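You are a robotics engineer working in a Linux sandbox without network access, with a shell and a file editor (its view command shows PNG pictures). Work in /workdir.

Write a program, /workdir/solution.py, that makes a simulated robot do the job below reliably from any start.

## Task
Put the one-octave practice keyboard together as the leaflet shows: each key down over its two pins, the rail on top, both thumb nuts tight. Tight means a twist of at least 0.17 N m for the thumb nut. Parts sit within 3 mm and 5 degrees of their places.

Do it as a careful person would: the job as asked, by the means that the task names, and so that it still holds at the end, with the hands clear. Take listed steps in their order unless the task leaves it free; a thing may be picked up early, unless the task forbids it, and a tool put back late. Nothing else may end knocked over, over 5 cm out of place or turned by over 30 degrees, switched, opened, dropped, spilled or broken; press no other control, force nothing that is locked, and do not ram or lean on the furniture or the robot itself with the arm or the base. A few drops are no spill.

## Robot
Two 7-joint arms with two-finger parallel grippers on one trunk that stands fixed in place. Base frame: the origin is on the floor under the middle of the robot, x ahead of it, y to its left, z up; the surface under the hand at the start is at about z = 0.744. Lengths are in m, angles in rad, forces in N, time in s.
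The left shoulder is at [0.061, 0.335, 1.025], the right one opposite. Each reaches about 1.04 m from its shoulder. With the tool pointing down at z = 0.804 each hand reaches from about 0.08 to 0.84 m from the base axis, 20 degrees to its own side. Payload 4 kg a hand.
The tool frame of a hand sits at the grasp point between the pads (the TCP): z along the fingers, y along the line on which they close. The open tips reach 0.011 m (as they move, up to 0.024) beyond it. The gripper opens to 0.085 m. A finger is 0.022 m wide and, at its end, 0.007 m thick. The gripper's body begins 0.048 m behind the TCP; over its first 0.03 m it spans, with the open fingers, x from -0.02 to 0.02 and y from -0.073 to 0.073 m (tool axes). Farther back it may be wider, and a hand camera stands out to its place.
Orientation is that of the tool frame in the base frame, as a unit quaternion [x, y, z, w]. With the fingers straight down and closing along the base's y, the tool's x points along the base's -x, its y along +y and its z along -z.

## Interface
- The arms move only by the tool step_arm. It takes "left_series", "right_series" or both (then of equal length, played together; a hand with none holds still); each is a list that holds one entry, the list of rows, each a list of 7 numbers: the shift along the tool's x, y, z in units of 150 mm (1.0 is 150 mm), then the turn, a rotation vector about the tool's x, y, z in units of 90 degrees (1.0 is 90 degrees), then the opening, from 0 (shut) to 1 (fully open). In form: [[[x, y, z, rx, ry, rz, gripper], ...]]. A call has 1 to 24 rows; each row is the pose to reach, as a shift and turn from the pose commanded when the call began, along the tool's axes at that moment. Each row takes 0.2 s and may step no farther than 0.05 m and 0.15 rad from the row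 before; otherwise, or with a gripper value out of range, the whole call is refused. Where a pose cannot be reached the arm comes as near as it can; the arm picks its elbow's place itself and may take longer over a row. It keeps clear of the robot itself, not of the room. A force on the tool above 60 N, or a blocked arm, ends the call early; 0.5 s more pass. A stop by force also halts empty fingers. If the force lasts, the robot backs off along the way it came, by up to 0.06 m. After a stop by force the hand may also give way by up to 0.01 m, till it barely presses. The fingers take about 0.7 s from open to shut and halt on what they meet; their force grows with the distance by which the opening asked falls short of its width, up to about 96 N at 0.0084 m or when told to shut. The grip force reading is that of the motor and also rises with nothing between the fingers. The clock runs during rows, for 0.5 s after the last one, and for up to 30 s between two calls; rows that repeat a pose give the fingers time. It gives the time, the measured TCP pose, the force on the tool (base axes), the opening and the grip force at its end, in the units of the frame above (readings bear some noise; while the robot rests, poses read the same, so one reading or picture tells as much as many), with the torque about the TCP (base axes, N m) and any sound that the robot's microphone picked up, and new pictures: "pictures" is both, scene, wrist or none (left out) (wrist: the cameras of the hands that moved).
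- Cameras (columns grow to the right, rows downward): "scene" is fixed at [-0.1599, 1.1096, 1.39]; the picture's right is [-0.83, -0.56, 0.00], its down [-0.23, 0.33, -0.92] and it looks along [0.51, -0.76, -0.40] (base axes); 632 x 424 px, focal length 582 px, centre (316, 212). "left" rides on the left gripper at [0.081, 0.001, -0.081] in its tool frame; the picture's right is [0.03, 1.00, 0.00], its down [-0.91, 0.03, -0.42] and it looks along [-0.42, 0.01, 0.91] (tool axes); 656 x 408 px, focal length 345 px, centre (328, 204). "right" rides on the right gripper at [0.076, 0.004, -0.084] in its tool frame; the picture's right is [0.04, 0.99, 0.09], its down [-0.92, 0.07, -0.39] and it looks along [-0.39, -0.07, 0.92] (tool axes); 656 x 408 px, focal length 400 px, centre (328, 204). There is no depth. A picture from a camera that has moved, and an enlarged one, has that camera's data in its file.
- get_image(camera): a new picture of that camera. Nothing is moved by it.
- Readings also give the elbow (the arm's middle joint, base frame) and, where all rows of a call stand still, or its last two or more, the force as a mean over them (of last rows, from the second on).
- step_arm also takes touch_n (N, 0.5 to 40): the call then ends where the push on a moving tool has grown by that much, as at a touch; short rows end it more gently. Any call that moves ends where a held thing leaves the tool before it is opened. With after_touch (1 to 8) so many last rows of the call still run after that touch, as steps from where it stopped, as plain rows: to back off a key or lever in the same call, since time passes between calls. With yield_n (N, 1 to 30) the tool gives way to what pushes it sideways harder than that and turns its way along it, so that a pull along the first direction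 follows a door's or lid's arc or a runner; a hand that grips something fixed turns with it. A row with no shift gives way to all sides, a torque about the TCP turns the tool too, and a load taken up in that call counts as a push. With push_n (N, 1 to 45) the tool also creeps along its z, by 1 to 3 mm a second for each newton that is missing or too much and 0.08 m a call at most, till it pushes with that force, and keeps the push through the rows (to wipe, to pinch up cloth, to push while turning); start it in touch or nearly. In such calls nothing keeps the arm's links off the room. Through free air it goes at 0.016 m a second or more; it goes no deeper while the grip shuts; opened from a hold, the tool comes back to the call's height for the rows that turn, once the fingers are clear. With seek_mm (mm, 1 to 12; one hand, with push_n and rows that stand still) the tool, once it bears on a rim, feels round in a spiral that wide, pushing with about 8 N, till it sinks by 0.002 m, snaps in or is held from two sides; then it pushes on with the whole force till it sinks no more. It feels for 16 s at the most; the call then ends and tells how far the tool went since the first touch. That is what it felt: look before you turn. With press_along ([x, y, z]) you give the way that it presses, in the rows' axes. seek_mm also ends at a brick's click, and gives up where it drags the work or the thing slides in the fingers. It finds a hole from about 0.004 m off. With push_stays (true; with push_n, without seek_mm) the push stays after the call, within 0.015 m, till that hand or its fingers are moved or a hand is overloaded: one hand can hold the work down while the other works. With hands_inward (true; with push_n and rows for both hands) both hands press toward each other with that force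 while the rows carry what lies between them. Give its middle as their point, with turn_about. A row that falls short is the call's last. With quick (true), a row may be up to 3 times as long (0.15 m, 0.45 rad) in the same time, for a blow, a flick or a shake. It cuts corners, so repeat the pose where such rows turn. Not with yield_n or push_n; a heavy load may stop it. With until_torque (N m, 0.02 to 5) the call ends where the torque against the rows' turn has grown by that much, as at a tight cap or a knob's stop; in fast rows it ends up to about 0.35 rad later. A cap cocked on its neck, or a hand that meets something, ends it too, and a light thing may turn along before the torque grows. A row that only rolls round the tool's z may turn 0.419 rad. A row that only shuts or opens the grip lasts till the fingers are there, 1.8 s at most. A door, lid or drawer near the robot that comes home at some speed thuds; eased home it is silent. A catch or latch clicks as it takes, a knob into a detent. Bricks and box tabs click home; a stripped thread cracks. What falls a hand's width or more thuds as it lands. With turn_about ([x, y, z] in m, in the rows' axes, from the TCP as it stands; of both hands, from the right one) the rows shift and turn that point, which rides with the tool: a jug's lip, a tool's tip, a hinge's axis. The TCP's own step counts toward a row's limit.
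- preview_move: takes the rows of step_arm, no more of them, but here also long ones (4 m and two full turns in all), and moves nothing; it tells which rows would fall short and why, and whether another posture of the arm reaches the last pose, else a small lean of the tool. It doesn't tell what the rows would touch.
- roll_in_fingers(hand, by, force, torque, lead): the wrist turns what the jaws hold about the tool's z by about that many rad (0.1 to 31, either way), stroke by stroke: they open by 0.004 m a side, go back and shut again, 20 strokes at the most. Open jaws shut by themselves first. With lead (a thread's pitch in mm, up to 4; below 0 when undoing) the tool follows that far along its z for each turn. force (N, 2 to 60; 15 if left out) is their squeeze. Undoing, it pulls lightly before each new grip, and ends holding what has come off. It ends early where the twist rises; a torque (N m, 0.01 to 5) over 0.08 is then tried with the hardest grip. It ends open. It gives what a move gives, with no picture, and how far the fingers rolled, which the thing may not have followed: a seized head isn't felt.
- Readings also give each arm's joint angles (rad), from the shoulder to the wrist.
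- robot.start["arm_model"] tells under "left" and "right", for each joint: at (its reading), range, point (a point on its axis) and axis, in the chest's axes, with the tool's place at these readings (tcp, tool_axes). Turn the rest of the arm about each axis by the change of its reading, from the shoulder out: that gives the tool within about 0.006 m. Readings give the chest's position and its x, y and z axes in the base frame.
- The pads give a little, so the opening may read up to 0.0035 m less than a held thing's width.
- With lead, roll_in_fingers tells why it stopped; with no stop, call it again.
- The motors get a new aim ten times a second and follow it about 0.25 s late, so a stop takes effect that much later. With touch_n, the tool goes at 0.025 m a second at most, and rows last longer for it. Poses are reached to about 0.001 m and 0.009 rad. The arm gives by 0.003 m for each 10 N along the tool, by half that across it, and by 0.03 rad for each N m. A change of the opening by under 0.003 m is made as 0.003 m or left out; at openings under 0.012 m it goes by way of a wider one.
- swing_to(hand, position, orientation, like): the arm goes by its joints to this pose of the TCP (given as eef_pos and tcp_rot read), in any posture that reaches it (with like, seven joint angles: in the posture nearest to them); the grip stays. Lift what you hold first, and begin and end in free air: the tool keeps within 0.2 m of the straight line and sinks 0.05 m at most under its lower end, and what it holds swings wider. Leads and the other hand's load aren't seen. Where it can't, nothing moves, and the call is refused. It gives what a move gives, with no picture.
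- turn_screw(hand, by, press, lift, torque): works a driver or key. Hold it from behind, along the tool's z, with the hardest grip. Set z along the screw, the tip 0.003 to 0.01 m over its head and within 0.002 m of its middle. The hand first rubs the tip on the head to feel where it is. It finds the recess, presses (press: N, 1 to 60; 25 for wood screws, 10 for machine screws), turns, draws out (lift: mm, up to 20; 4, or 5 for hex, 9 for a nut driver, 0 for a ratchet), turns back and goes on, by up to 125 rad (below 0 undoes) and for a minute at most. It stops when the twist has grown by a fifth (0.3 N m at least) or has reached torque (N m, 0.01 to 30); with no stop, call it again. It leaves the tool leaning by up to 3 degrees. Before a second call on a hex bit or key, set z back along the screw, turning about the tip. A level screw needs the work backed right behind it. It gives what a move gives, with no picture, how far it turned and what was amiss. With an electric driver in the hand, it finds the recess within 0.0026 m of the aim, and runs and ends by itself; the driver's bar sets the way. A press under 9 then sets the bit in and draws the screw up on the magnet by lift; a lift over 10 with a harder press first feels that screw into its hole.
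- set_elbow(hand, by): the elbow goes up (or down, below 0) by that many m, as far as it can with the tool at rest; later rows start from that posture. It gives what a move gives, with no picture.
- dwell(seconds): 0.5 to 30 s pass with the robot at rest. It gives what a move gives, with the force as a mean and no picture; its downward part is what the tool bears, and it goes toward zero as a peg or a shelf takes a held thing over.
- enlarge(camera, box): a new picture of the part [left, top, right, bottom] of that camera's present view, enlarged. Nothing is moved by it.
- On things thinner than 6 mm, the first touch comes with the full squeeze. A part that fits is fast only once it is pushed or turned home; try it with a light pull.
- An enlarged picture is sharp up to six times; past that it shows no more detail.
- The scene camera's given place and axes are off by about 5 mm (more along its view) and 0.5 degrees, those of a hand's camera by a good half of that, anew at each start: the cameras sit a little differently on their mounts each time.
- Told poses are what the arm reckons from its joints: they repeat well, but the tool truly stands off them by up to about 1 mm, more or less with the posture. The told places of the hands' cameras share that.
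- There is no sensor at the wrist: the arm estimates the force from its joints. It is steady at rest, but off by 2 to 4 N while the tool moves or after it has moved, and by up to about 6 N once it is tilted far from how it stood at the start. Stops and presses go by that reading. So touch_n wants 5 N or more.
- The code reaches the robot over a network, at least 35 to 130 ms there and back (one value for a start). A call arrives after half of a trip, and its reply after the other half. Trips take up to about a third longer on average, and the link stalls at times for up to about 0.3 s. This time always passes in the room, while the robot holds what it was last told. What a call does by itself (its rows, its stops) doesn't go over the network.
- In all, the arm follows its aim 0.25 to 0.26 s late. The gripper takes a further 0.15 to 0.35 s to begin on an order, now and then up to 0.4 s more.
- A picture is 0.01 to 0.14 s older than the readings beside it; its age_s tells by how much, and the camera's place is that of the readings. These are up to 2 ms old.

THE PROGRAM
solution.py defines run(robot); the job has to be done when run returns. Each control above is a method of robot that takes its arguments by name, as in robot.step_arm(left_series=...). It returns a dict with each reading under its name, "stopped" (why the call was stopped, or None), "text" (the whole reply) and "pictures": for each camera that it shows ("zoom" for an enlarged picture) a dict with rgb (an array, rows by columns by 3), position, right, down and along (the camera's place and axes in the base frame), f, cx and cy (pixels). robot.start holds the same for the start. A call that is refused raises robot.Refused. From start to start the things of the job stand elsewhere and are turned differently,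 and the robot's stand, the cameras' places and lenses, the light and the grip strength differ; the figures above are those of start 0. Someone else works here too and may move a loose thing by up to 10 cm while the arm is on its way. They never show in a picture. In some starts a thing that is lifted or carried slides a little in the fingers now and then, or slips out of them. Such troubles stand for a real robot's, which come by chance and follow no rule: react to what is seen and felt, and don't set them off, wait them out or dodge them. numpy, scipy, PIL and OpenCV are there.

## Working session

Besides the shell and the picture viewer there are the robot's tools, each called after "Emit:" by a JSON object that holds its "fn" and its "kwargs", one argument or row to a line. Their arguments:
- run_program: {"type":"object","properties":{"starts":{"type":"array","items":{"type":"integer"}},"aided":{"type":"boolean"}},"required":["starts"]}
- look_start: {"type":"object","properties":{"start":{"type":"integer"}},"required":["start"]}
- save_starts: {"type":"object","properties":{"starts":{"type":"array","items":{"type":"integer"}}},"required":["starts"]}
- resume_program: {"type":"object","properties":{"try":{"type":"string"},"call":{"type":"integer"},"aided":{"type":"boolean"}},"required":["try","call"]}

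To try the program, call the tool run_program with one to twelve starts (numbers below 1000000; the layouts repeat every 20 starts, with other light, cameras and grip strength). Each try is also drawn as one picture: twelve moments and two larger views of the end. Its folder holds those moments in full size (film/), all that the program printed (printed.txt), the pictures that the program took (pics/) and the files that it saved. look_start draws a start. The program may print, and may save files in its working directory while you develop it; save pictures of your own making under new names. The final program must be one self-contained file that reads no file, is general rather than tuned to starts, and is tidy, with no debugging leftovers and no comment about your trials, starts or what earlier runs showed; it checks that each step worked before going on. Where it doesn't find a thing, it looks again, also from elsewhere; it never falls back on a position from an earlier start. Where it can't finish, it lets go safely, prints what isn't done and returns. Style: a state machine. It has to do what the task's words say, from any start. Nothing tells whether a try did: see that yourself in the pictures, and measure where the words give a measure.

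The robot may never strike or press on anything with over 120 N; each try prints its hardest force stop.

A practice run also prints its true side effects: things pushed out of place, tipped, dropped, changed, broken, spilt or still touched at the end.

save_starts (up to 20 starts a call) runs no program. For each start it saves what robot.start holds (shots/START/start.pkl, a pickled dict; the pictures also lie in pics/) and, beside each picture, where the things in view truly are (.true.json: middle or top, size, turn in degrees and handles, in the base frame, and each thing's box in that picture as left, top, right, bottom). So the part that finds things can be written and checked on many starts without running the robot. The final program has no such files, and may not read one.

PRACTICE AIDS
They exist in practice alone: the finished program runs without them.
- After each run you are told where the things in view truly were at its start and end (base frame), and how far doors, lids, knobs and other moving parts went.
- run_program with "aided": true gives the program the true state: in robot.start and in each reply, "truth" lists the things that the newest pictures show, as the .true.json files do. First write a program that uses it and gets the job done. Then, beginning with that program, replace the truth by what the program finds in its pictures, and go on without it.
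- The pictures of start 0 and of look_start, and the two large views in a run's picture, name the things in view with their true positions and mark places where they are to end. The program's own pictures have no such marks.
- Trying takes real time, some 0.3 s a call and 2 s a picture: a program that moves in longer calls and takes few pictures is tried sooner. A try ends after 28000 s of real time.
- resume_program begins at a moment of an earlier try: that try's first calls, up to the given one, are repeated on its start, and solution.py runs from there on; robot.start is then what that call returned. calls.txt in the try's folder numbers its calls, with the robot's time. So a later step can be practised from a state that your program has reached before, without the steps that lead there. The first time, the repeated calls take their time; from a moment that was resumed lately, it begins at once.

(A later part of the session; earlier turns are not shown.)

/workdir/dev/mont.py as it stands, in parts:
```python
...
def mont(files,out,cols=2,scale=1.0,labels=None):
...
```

Emit:
{"fn": "run_program", "kwargs": {
  "starts": [12,13,14,15,16,17,18,19,40,42],
  "aided": true
}}

```text
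start 12: the program ran to its end; ended at 105 s after 43 calls; force stops 0; side effects: none; picture: runs/009_start12/film.png
truly, at the start (base frame, m): keyboard frame middle [0.511, 0.11, 0.777], turned -73.0 degrees; white key middle [0.385, 0.638, 0.753], turned -14.0 degrees; white key middle [0.428, 0.39, 0.77], turned 97.0 degrees; white key middle [0.515, 0.271, 0.77], turned 94.0 degrees; white key middle [0.436, 0.323, 0.77], turned -82.0 degrees; white key middle [0.425, 0.431, 0.77], turned -81.0 degrees; white key middle [0.437, 0.358, 0.77], turned -83.0 degrees; white key middle [0.405, 0.493, 0.77], turned 111.0 degrees; black key middle [0.554, -0.056, 0.768], turned -108.0 degrees; black key middle [0.65, -0.385, 0.756], turned 97.0 degrees; black key middle [0.572, -0.126, 0.771], turned 100.0 degrees; black key middle [0.583, -0.155, 0.771], turned 101.0 degrees; black key middle [0.596, -0.212, 0.771], turned 103.0 degrees; key rail middle [0.568, -0.258, 0.766], turned -176.0 degrees; thumb nut middle [0.526, -0.33, 0.757], turned -57.0 degrees; thumb nut middle [0.687, -0.332, 0.75], turned -72.0 degrees
truly, at the end (base frame, m): keyboard frame middle [0.511, 0.11, 0.777], turned -73.0 degrees; white key middle [0.385, 0.638, 0.753], turned -14.0 degrees; white key middle [0.428, 0.39, 0.77], turned 97.0 degrees; white key middle [0.515, 0.271, 0.77], turned 94.0 degrees; white key middle [0.436, 0.323, 0.77], turned -82.0 degrees; white key middle [0.425, 0.431, 0.77], turned -81.0 degrees; white key middle [0.437, 0.358, 0.77], turned -83.0 degrees; white key middle [0.405, 0.493, 0.77], turned 111.0 degrees; black key middle [0.554, -0.056, 0.768], turned -108.0 degrees; black key middle [0.65, -0.385, 0.756], turned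 97.0 degrees; black key middle [0.572, -0.126, 0.771], turned 100.0 degrees; black key middle [0.583, -0.155, 0.771], turned 101.0 degrees; black key middle [0.596, -0.212, 0.771], turned 103.0 degrees; key rail middle [0.568, -0.258, 0.766], turned -176.0 degrees; white key board middle [0.432, 0.402, 0.75], turned -83.0 degrees
SHORT right [0.573 0.176 1.031] [ 0.071 -0.172 -0.     0.478  0.17  -1.424] ['right hand out of reach, approached as far as the arm can: row 10 (row 10: joint 4 at its end (1 is at the shoulder); short by 0.01 m and 0.087 rad)']

start 13: the program ran to its end; ended at 99 s after 43 calls; force stops 0; side effects: none; picture: runs/009_start13/film.png
truly, at the start (base frame, m): keyboard frame middle [0.567, 0.094, 0.787], turned -82.0 degrees; white key middle [0.506, 0.591, 0.761], turned 13.0 degrees; white key middle [0.488, 0.457, 0.779], turned 93.0 degrees; white key middle [0.507, 0.351, 0.779], turned 97.0 degrees; white key middle [0.486, 0.501, 0.779], turned 93.0 degrees; white key middle [0.499, 0.303, 0.779], turned 95.0 degrees; white key middle [0.491, 0.408, 0.779], turned 93.0 degrees; white key middle [0.499, 0.268, 0.779], turned -84.0 degrees; black key middle [0.568, -0.041, 0.78], turned 104.0 degrees; black key middle [0.583, -0.11, 0.78], turned 92.0 degrees; black key middle [0.591, -0.267, 0.78], turned 104.0 degrees; black key middle [0.593, -0.193, 0.78], turned 105.0 degrees; black key middle [0.572, -0.238, 0.78], turned 104.0 degrees; key rail middle [0.572, -0.141, 0.775], turned -179.0 degrees; thumb nut middle [0.46, -0.409, 0.757], turned 23.0 degrees; thumb nut middle [0.671, -0.364, 0.757], turned 36.0 degrees
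truly, at the end (base frame, m): keyboard frame middle [0.567, 0.094, 0.787], turned -82.0 degrees; white key middle [0.506, 0.591, 0.761], turned 13.0 degrees; white key middle [0.488, 0.457, 0.779], turned 93.0 degrees; white key middle [0.507, 0.351, 0.779], turned 97.0 degrees; white key middle [0.486, 0.501, 0.779], turned 93.0 degrees; white key middle [0.499, 0.303, 0.779], turned 95.0 degrees; white key middle [0.491, 0.408, 0.779], turned 93.0 degrees; white key middle [0.499, 0.268, 0.779], turned -84.0 degrees; black key middle [0.568, -0.041, 0.78], turned 104.0 degrees; black key middle [0.583, -0.11, 0.78], turned 92.0 degrees; black key middle [0.591, -0.267, 0.78], turned 104.0 degrees; black key middle [0.593, -0.193, 0.78], turned 105.0 degrees; black key middle [0.572, -0.238, 0.78], turned 104.0 degrees; key rail middle [0.572, -0.141, 0.775], turned -179.0 degrees; thumb nut middle [0.46, -0.409, 0.757], turned 23.0 degrees; thumb nut middle [0.671, -0.364, 0.757], turned 36.0 degrees
SHORT right [0.639 0.146 1.054] [ 0.019 -0.166 -0.003  0.469  0.143 -1.229] ['right hand out of reach, approached as far as the arm can: row 11 (row 11: joint 4, 6 at its end (1 is at the shoulder); short by 0.005 m and 0.035 rad)']

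start 14: the program ran to its end; ended at 106 s after 44 calls; force stops 0; side effects: none; picture: runs/009_start14/film.png
truly, at the start (base frame, m): keyboard frame middle [0.54, 0.053, 0.774], turned -82.0 degrees; white key middle [0.433, 0.537, 0.753], turned 91.0 degrees; white key middle [0.45, 0.464, 0.767], turned -84.0 degrees; white key middle [0.5, 0.213, 0.764], turned 88.0 degrees; white key middle [0.486, 0.405, 0.767], turned 98.0 degrees; white key middle [0.488, 0.319, 0.767], turned 95.0 degrees; white key middle [0.482, 0.36, 0.767], turned -82.0 degrees; white key middle [0.501, 0.28, 0.767], turned 93.0 degrees; black key middle [0.597, -0.079, 0.768], turned 106.0 degrees; black key middle [0.622, -0.118, 0.768], turned 104.0 degrees; black key middle [0.598, -0.167, 0.768], turned -74.0 degrees; black key middle [0.621, -0.203, 0.768], turned 112.0 degrees; black key middle [0.629, -0.3, 0.768], turned -80.0 degrees; key rail middle [0.617, -0.267, 0.763], turned -172.0 degrees; thumb nut middle [0.884, -0.324, 0.746], turned -77.0 degrees; thumb nut middle [0.679, -0.34, 0.754], turned 77.0 degrees
truly, at the end (base frame, m): keyboard frame middle [0.54, 0.053, 0.774], turned -82.0 degrees; white key middle [0.433, 0.537, 0.753], turned 91.0 degrees; white key middle [0.45, 0.464, 0.767], turned -84.0 degrees; white key middle [0.5, 0.213, 0.764], turned 88.0 degrees; white key middle [0.486, 0.405, 0.767], turned 98.0 degrees; white key middle [0.488, 0.319, 0.767], turned 95.0 degrees; white key middle [0.482, 0.36, 0.767], turned -82.0 degrees; white key middle [0.501, 0.28, 0.767], turned 93.0 degrees; black key middle [0.597, -0.079, 0.768], turned 106.0 degrees; black key middle [0.622, -0.118, 0.768], turned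 104.0 degrees; black key middle [0.598, -0.167, 0.768], turned -74.0 degrees; black key middle [0.621, -0.203, 0.768], turned 112.0 degrees; black key middle [0.629, -0.3, 0.768], turned -80.0 degrees; key rail middle [0.617, -0.267, 0.763], turned -172.0 degrees; thumb nut middle [0.884, -0.324, 0.746], turned -77.0 degrees; thumb nut middle [0.679, -0.34, 0.754], turned 77.0 degrees
SHORT right [0.612 0.119 1.031] [ 0.027 -0.116 -0.002  0.274  0.122 -0.87 ] ['right hand out of reach, approached as far as the arm can: row 16 (row 16: joint 4, 6 at its end (1 is at the shoulder); short by 0.013 m and 0.105 rad)']

start 15: the program ran to its end; ended at 107 s after 45 calls; force stops 0; side effects: none; picture: runs/009_start15/film.png
truly, at the start (base frame, m): keyboard frame middle [0.621, 0.076, 0.767], turned -105.0 degrees; white key middle [0.674, 0.421, 0.759], turned 78.0 degrees; white key middle [0.627, 0.229, 0.759], turned 78.0 degrees; white key middle [0.619, 0.274, 0.759], turned 81.0 degrees; white key middle [0.674, 0.453, 0.759], turned -100.0 degrees; white key middle [0.689, 0.508, 0.759], turned 81.0 degrees; white key middle [0.644, 0.372, 0.759], turned 80.0 degrees; white key middle [0.649, 0.326, 0.759], turned 75.0 degrees; black key middle [0.604, -0.131, 0.76], turned 69.0 degrees; black key middle [0.508, -0.318, 0.76], turned 70.0 degrees; black key middle [0.572, -0.212, 0.76], turned 69.0 degrees; black key middle [0.568, -0.251, 0.76], turned 65.0 degrees; black key middle [0.526, -0.282, 0.76], turned 69.0 degrees; key rail middle [0.593, -0.157, 0.755], turned 157.0 degrees; thumb nut middle [0.715, -0.092, 0.738], turned -98.0 degrees; thumb nut middle [0.519, -0.39, 0.746], turned -72.0 degrees
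truly, at the end (base frame, m): keyboard frame middle [0.621, 0.076, 0.767], turned -105.0 degrees; white key middle [0.674, 0.421, 0.759], turned 78.0 degrees; white key middle [0.627, 0.229, 0.759], turned 78.0 degrees; white key middle [0.619, 0.274, 0.759], turned 81.0 degrees; white key middle [0.674, 0.453, 0.759], turned -100.0 degrees; white key middle [0.689, 0.508, 0.759], turned 81.0 degrees; white key middle [0.644, 0.372, 0.759], turned 80.0 degrees; white key middle [0.649, 0.326, 0.759], turned 75.0 degrees; black key middle [0.604, -0.131, 0.76], turned 69.0 degrees; black key middle [0.508, -0.318, 0.76], turned 70.0 degrees; black key middle [0.572, -0.212, 0.76], turned 69.0 degrees; black key middle [0.568, -0.251, 0.76], turned 65.0 degrees; black key middle [0.526, -0.282, 0.76], turned 69.0 degrees; key rail middle [0.593, -0.157, 0.755], turned 157.0 degrees; orange t-shirt middle [0.55, -0.607, 0.765], its own corners (two of the hem, then the upper outer ends) [[0.504, -0.603, 0.733], [0.543, -0.618, 0.731], [0.581, -0.687, 0.731], [0.551, -0.503, 0.731]], the middle of its top edge [0.605, -0.604, 0.737], 20% lying open

start 16: the program ran to its end; ended at 110 s after 46 calls; force stops 0; side effects: none; picture: runs/009_start16/film.png
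truly, at the start (base frame, m): keyboard frame middle [0.443, 0.074, 0.779], turned -80.0 degrees; white key middle [0.335, 0.595, 0.761], turned -165.0 degrees; white key middle [0.419, 0.314, 0.772], turned -84.0 degrees; white key middle [0.417, 0.224, 0.772], turned -85.0 degrees; white key middle [0.425, 0.273, 0.772], turned 91.0 degrees; white key middle [0.381, 0.451, 0.772], turned 105.0 degrees; white key middle [0.395, 0.349, 0.772], turned 100.0 degrees; white key middle [0.402, 0.407, 0.772], turned -82.0 degrees; black key middle [0.493, -0.106, 0.773], turned 95.0 degrees; black key middle [0.514, -0.152, 0.773], turned 97.0 degrees; black key middle [0.505, -0.202, 0.773], turned 103.0 degrees; black key middle [0.524, -0.237, 0.773], turned 97.0 degrees; black key middle [0.514, -0.275, 0.773], turned 94.0 degrees; key rail middle [0.495, -0.344, 0.768], turned -175.0 degrees; thumb nut middle [0.643, -0.312, 0.758], turned -80.0 degrees; thumb nut middle [0.55, -0.376, 0.758], turned -55.0 degrees
truly, at the end (base frame, m): keyboard frame middle [0.443, 0.074, 0.779], turned -80.0 degrees; white key middle [0.335, 0.595, 0.761], turned -165.0 degrees; white key middle [0.419, 0.314, 0.772], turned -84.0 degrees; white key middle [0.417, 0.224, 0.772], turned -85.0 degrees; white key middle [0.425, 0.273, 0.772], turned 91.0 degrees; white key middle [0.381, 0.451, 0.772], turned 105.0 degrees; white key middle [0.395, 0.349, 0.772], turned 100.0 degrees; white key middle [0.402, 0.407, 0.772], turned -82.0 degrees; black key middle [0.493, -0.106, 0.773], turned 95.0 degrees; black key middle [0.514, -0.152, 0.773], turned 97.0 degrees; black key middle [0.505, -0.202, 0.773], turned 103.0 degrees; black key middle [0.524, -0.237, 0.773], turned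 97.0 degrees; black key middle [0.514, -0.275, 0.773], turned 94.0 degrees; key rail middle [0.495, -0.344, 0.768], turned -175.0 degrees; white key board middle [0.406, 0.358, 0.751], turned -85.0 degrees; yellow napkin middle [0.543, 0.724, 0.759], its own corners [[0.421, 0.75, 0.748], [0.471, 0.67, 0.744], [0.615, 0.639, 0.746], [0.565, 0.787, 0.748]], 33% lying open

start 17: the program ran to its end; ended at 105 s after 46 calls; force stops 0; side effects: none; picture: runs/009_start17/film.png
truly, at the start (base frame, m): keyboard frame middle [0.53, 0.067, 0.781], turned -97.0 degrees; white key middle [0.634, 0.499, 0.773], turned -104.0 degrees; white key middle [0.567, 0.366, 0.773], turned -101.0 degrees; white key middle [0.558, 0.321, 0.773], turned 79.0 degrees; white key middle [0.553, 0.218, 0.77], turned -92.0 degrees; white key middle [0.55, 0.283, 0.773], turned 79.0 degrees; white key middle [0.577, 0.414, 0.773], turned -101.0 degrees; white key middle [0.586, 0.472, 0.773], turned -106.0 degrees; black key middle [0.564, -0.076, 0.758], turned -99.0 degrees; black key middle [0.487, -0.14, 0.774], turned 86.0 degrees; black key middle [0.462, -0.188, 0.774], turned 72.0 degrees; black key middle [0.458, -0.238, 0.774], turned 79.0 degrees; black key middle [0.441, -0.283, 0.774], turned 74.0 degrees; key rail middle [0.402, -0.332, 0.769], turned 162.0 degrees; thumb nut middle [0.505, -0.449, 0.751], turned 114.0 degrees; thumb nut middle [0.48, -0.391, 0.759], turned -16.0 degrees
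truly, at the end (base frame, m): keyboard frame middle [0.53, 0.067, 0.781], turned -97.0 degrees; white key middle [0.634, 0.499, 0.773], turned -104.0 degrees; white key middle [0.567, 0.366, 0.773], turned -101.0 degrees; white key middle [0.558, 0.321, 0.773], turned 79.0 degrees; white key middle [0.553, 0.218, 0.77], turned -92.0 degrees; white key middle [0.55, 0.283, 0.773], turned 79.0 degrees; white key middle [0.577, 0.414, 0.773], turned -101.0 degrees; white key middle [0.586, 0.472, 0.773], turned -106.0 degrees; black key middle [0.564, -0.076, 0.758], turned -99.0 degrees; black key middle [0.487, -0.14, 0.774], turned 86.0 degrees; black key middle [0.462, -0.188, 0.774], turned 72.0 degrees; black key middle [0.458, -0.238, 0.774], turned 79.0 degrees; black key middle [0.441, -0.283, 0.774], turned 74.0 degrees; key rail middle [0.402, -0.332, 0.769], turned 162.0 degrees; orange t-shirt middle [0.467, -0.61, 0.779], its own corners (two of the hem, then the upper outer ends) [[0.421, -0.607, 0.747], [0.46, -0.621, 0.745], [0.499, -0.689, 0.745], [0.466, -0.506, 0.745]], the middle of its top edge [0.522, -0.606, 0.751], 20% lying open; white key board middle [0.567, 0.366, 0.752], turned -101.0 degrees

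start 18: the program ran to its end; ended at 108 s after 46 calls; force stops 0; side effects: none; picture: runs/009_start18/film.png
truly, at the start (base frame, m): keyboard frame middle [0.499, 0.047, 0.777], turned -100.0 degrees; white key middle [0.554, 0.516, 0.762], turned -77.0 degrees; white key middle [0.505, 0.398, 0.769], turned -102.0 degrees; white key middle [0.472, 0.212, 0.769], turned 75.0 degrees; white key middle [0.505, 0.453, 0.769], turned -98.0 degrees; white key middle [0.462, 0.267, 0.769], turned 78.0 degrees; white key middle [0.498, 0.356, 0.769], turned 80.0 degrees; white key middle [0.47, 0.314, 0.769], turned -98.0 degrees; black key middle [0.446, -0.145, 0.77], turned 81.0 degrees; black key middle [0.513, -0.09, 0.755], turned 84.0 degrees; black key middle [0.412, -0.338, 0.77], turned -94.0 degrees; black key middle [0.438, -0.249, 0.77], turned 92.0 degrees; black key middle [0.449, -0.31, 0.77], turned 87.0 degrees; key rail middle [0.438, -0.213, 0.765], turned 5.0 degrees; thumb nut middle [0.452, -0.425, 0.756], turned 19.0 degrees; black key board middle [0.428, -0.269, 0.749], turned -93.0 degrees
truly, at the end (base frame, m): keyboard frame middle [0.499, 0.047, 0.777], turned -100.0 degrees; white key middle [0.554, 0.516, 0.762], turned -77.0 degrees; white key middle [0.505, 0.398, 0.769], turned -102.0 degrees; white key middle [0.472, 0.212, 0.769], turned 75.0 degrees; white key middle [0.505, 0.453, 0.769], turned -98.0 degrees; white key middle [0.462, 0.267, 0.769], turned 78.0 degrees; white key middle [0.498, 0.356, 0.769], turned 80.0 degrees; white key middle [0.47, 0.314, 0.769], turned -98.0 degrees; black key middle [0.446, -0.145, 0.77], turned 81.0 degrees; black key middle [0.513, -0.09, 0.755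], turned 84.0 degrees; black key middle [0.412, -0.338, 0.77], turned -94.0 degrees; black key middle [0.438, -0.249, 0.77], turned 92.0 degrees; black key middle [0.449, -0.31, 0.77], turned 87.0 degrees; key rail middle [0.438, -0.213, 0.765], turned 5.0 degrees; thumb nut middle [0.378, -0.384, 0.756], turned -25.0 degrees; thumb nut middle [0.452, -0.425, 0.756], turned 19.0 degrees

start 19: the program ran to its end; ended at 113 s after 46 calls; force stops 0; side effects: none; picture: runs/009_start19/film.png
truly, at the start (base frame, m): keyboard frame middle [0.459, -0.062, 0.768], turned -93.0 degrees; white key middle [0.471, 0.251, 0.76], turned -95.0 degrees; white key middle [0.453, 0.149, 0.76], turned -101.0 degrees; white key middle [0.453, 0.116, 0.76], turned -98.0 degrees; white key middle [0.477, 0.297, 0.76], turned -98.0 degrees; white key middle [0.465, 0.206, 0.76], turned 82.0 degrees; white key middle [0.483, 0.342, 0.76], turned -98.0 degrees; white key middle [0.566, 0.381, 0.76], turned -109.0 degrees; black key middle [0.453, -0.215, 0.761], turned -94.0 degrees; black key middle [0.459, -0.26, 0.761], turned 90.0 degrees; black key middle [0.428, -0.3, 0.761], turned 80.0 degrees; black key middle [0.439, -0.35, 0.761], turned 88.0 degrees; black key middle [0.453, -0.384, 0.761], turned 91.0 degrees; key rail middle [0.422, -0.427, 0.756], turned 178.0 degrees; thumb nut middle [0.325, -0.547, 0.739], turned -103.0 degrees; thumb nut middle [0.533, -0.475, 0.746], turned -4.0 degrees
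truly, at the end (base frame, m): keyboard frame middle [0.459, -0.062, 0.768], turned -93.0 degrees; white key middle [0.471, 0.251, 0.76], turned -95.0 degrees; white key middle [0.453, 0.149, 0.76], turned -101.0 degrees; white key middle [0.453, 0.116, 0.76], turned -98.0 degrees; white key middle [0.477, 0.297, 0.76], turned -98.0 degrees; white key middle [0.465, 0.206, 0.76], turned 82.0 degrees; white key middle [0.483, 0.342, 0.76], turned -98.0 degrees; white key middle [0.566, 0.381, 0.76], turned -109.0 degrees; black key middle [0.453, -0.215, 0.761], turned -94.0 degrees; black key middle [0.459, -0.26, 0.761], turned 90.0 degrees; black key middle [0.428, -0.3, 0.761], turned 80.0 degrees; black key middle [0.439, -0.35, 0.761], turned 88.0 degrees; black key middle [0.453, -0.384, 0.761], turned 91.0 degrees; key rail middle [0.422, -0.427, 0.756], turned 178.0 degrees; thumb nut middle [0.325, -0.547, 0.739], turned -103.0 degrees; orange t-shirt middle [0.459, -0.726, 0.766], its own corners (two of the hem, then the upper outer ends) [[0.413, -0.725, 0.734], [0.452, -0.738, 0.732], [0.495, -0.804, 0.732], [0.453, -0.622, 0.732]], the middle of its top edge [0.514, -0.719, 0.738], 20% lying open

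start 40: the program ran to its end; ended at 111 s after 46 calls; force stops 0; side effects: none; picture: runs/009_start40/film.png
truly, at the start (base frame, m): keyboard frame middle [0.524, 0.017, 0.779], turned -106.0 degrees; white key middle [0.582, 0.502, 0.756], turned -106.0 degrees; white key middle [0.556, 0.238, 0.771], turned -106.0 degrees; white key middle [0.543, 0.204, 0.771], turned 77.0 degrees; white key middle [0.573, 0.336, 0.771], turned -103.0 degrees; white key middle [0.574, 0.297, 0.771], turned 83.0 degrees; white key middle [0.576, 0.387, 0.771], turned 71.0 degrees; white key middle [0.538, 0.166, 0.771], turned -103.0 degrees; black key middle [0.459, -0.128, 0.758], turned 151.0 degrees; black key middle [0.556, -0.238, 0.769], turned 76.0 degrees; black key middle [0.468, -0.252, 0.772], turned 77.0 degrees; black key middle [0.463, -0.299, 0.772], turned 84.0 degrees; black key middle [0.449, -0.335, 0.772], turned -93.0 degrees; key rail middle [0.417, -0.373, 0.768], turned -13.0 degrees; thumb nut middle [0.582, -0.433, 0.751], turned 125.0 degrees; thumb nut middle [0.436, -0.473, 0.751], turned 134.0 degrees
truly, at the end (base frame, m): keyboard frame middle [0.524, 0.017, 0.779], turned -106.0 degrees; white key middle [0.582, 0.502, 0.756], turned -106.0 degrees; white key middle [0.556, 0.238, 0.771], turned -106.0 degrees; white key middle [0.543, 0.204, 0.771], turned 77.0 degrees; white key middle [0.573, 0.336, 0.771], turned -103.0 degrees; white key middle [0.574, 0.297, 0.771], turned 83.0 degrees; white key middle [0.576, 0.387, 0.771], turned 71.0 degrees; white key middle [0.538, 0.166, 0.771], turned -103.0 degrees; black key middle [0.459, -0.128, 0.758], turned 151.0 degrees; black key middle [0.556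, -0.238, 0.769], turned 76.0 degrees; black key middle [0.468, -0.252, 0.772], turned 77.0 degrees; black key middle [0.463, -0.299, 0.772], turned 84.0 degrees; black key middle [0.449, -0.335, 0.772], turned -93.0 degrees; key rail middle [0.417, -0.373, 0.768], turned -13.0 degrees; thumb nut middle [0.582, -0.433, 0.751], turned 125.0 degrees; thumb nut middle [0.436, -0.473, 0.751], turned 134.0 degrees

start 42: the program ran to its end; ended at 107 s after 46 calls; force stops 0; side effects: none; picture: runs/009_start42/film.png
truly, at the start (base frame, m): keyboard frame middle [0.521, 0.029, 0.781], turned -88.0 degrees; white key middle [0.554, 0.519, 0.758], turned 99.0 degrees; white key middle [0.433, 0.273, 0.774], turned 94.0 degrees; white key middle [0.477, 0.193, 0.774], turned -85.0 degrees; white key middle [0.467, 0.229, 0.774], turned -92.0 degrees; white key middle [0.466, 0.369, 0.774], turned -86.0 degrees; white key middle [0.466, 0.408, 0.774], turned -89.0 degrees; white key middle [0.467, 0.322, 0.774], turned -92.0 degrees; black key middle [0.463, -0.09, 0.758], turned 95.0 degrees; black key middle [0.503, -0.177, 0.775], turned 97.0 degrees; black key middle [0.519, -0.354, 0.775], turned -75.0 degrees; black key middle [0.509, -0.253, 0.775], turned -85.0 degrees; black key middle [0.517, -0.313, 0.775], turned 100.0 degrees; key rail middle [0.526, -0.208, 0.768], turned 9.0 degrees; thumb nut middle [0.377, -0.416, 0.761], turned 14.0 degrees; thumb nut middle [0.632, -0.385, 0.761], turned 160.0 degrees
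truly, at the end (base frame, m): keyboard frame middle [0.521, 0.029, 0.781], turned -88.0 degrees; white key middle [0.554, 0.519, 0.758], turned 99.0 degrees; white key middle [0.433, 0.273, 0.774], turned 94.0 degrees; white key middle [0.477, 0.193, 0.774], turned -85.0 degrees; white key middle [0.467, 0.229, 0.774], turned -92.0 degrees; white key middle [0.466, 0.369, 0.774], turned -86.0 degrees; white key middle [0.466, 0.408, 0.774], turned -89.0 degrees; white key middle [0.467, 0.322, 0.774], turned -92.0 degrees; black key middle [0.503, -0.177, 0.775], turned 97.0 degrees; black key middle [0.519, -0.354, 0.775], turned -75.0 degrees; black key middle [0.509, -0.253, 0.775], turned -85.0 degrees; black key middle [0.517, -0.313, 0.775], turned 100.0 degrees; key rail middle [0.526, -0.208, 0.768], turned 9.0 degrees; thumb nut middle [0.377, -0.416, 0.761], turned 14.0 degrees; white key board middle [0.467, 0.319, 0.753], turned -89.0 degrees; yellow napkin middle [0.59, 0.695, 0.761], its own corners [[0.469, 0.723, 0.75], [0.517, 0.642, 0.746], [0.66, 0.607, 0.749], [0.614, 0.756, 0.75]], 33% lying open
```

```bash
cd /workdir
cat > dev/data.py <<'E'
import glob,pickle
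FILES={int(f.split('start')[1].split('/')[0]):f for f in glob.glob('/workdir/runs/00[89]_start*/out.pkl')}
def load(s): return pickle.load(open(FILES[s],'rb'))
STARTS=sorted(FILES)
E
python3 - <<'E'
import sys;sys.path.insert(0,'dev')
from data import *;from mont import mont
import numpy as np
ims=[np.ascontiguousarray([v for v in load(s)['views'] if v['tag']=='leaf'][0]['pic']['rgb'][::-1,::-1][30:408,60:600]) for s in range(20)]
mont(ims,'pics/a.png',5,0.72)
E
```

```text
(no output)
```

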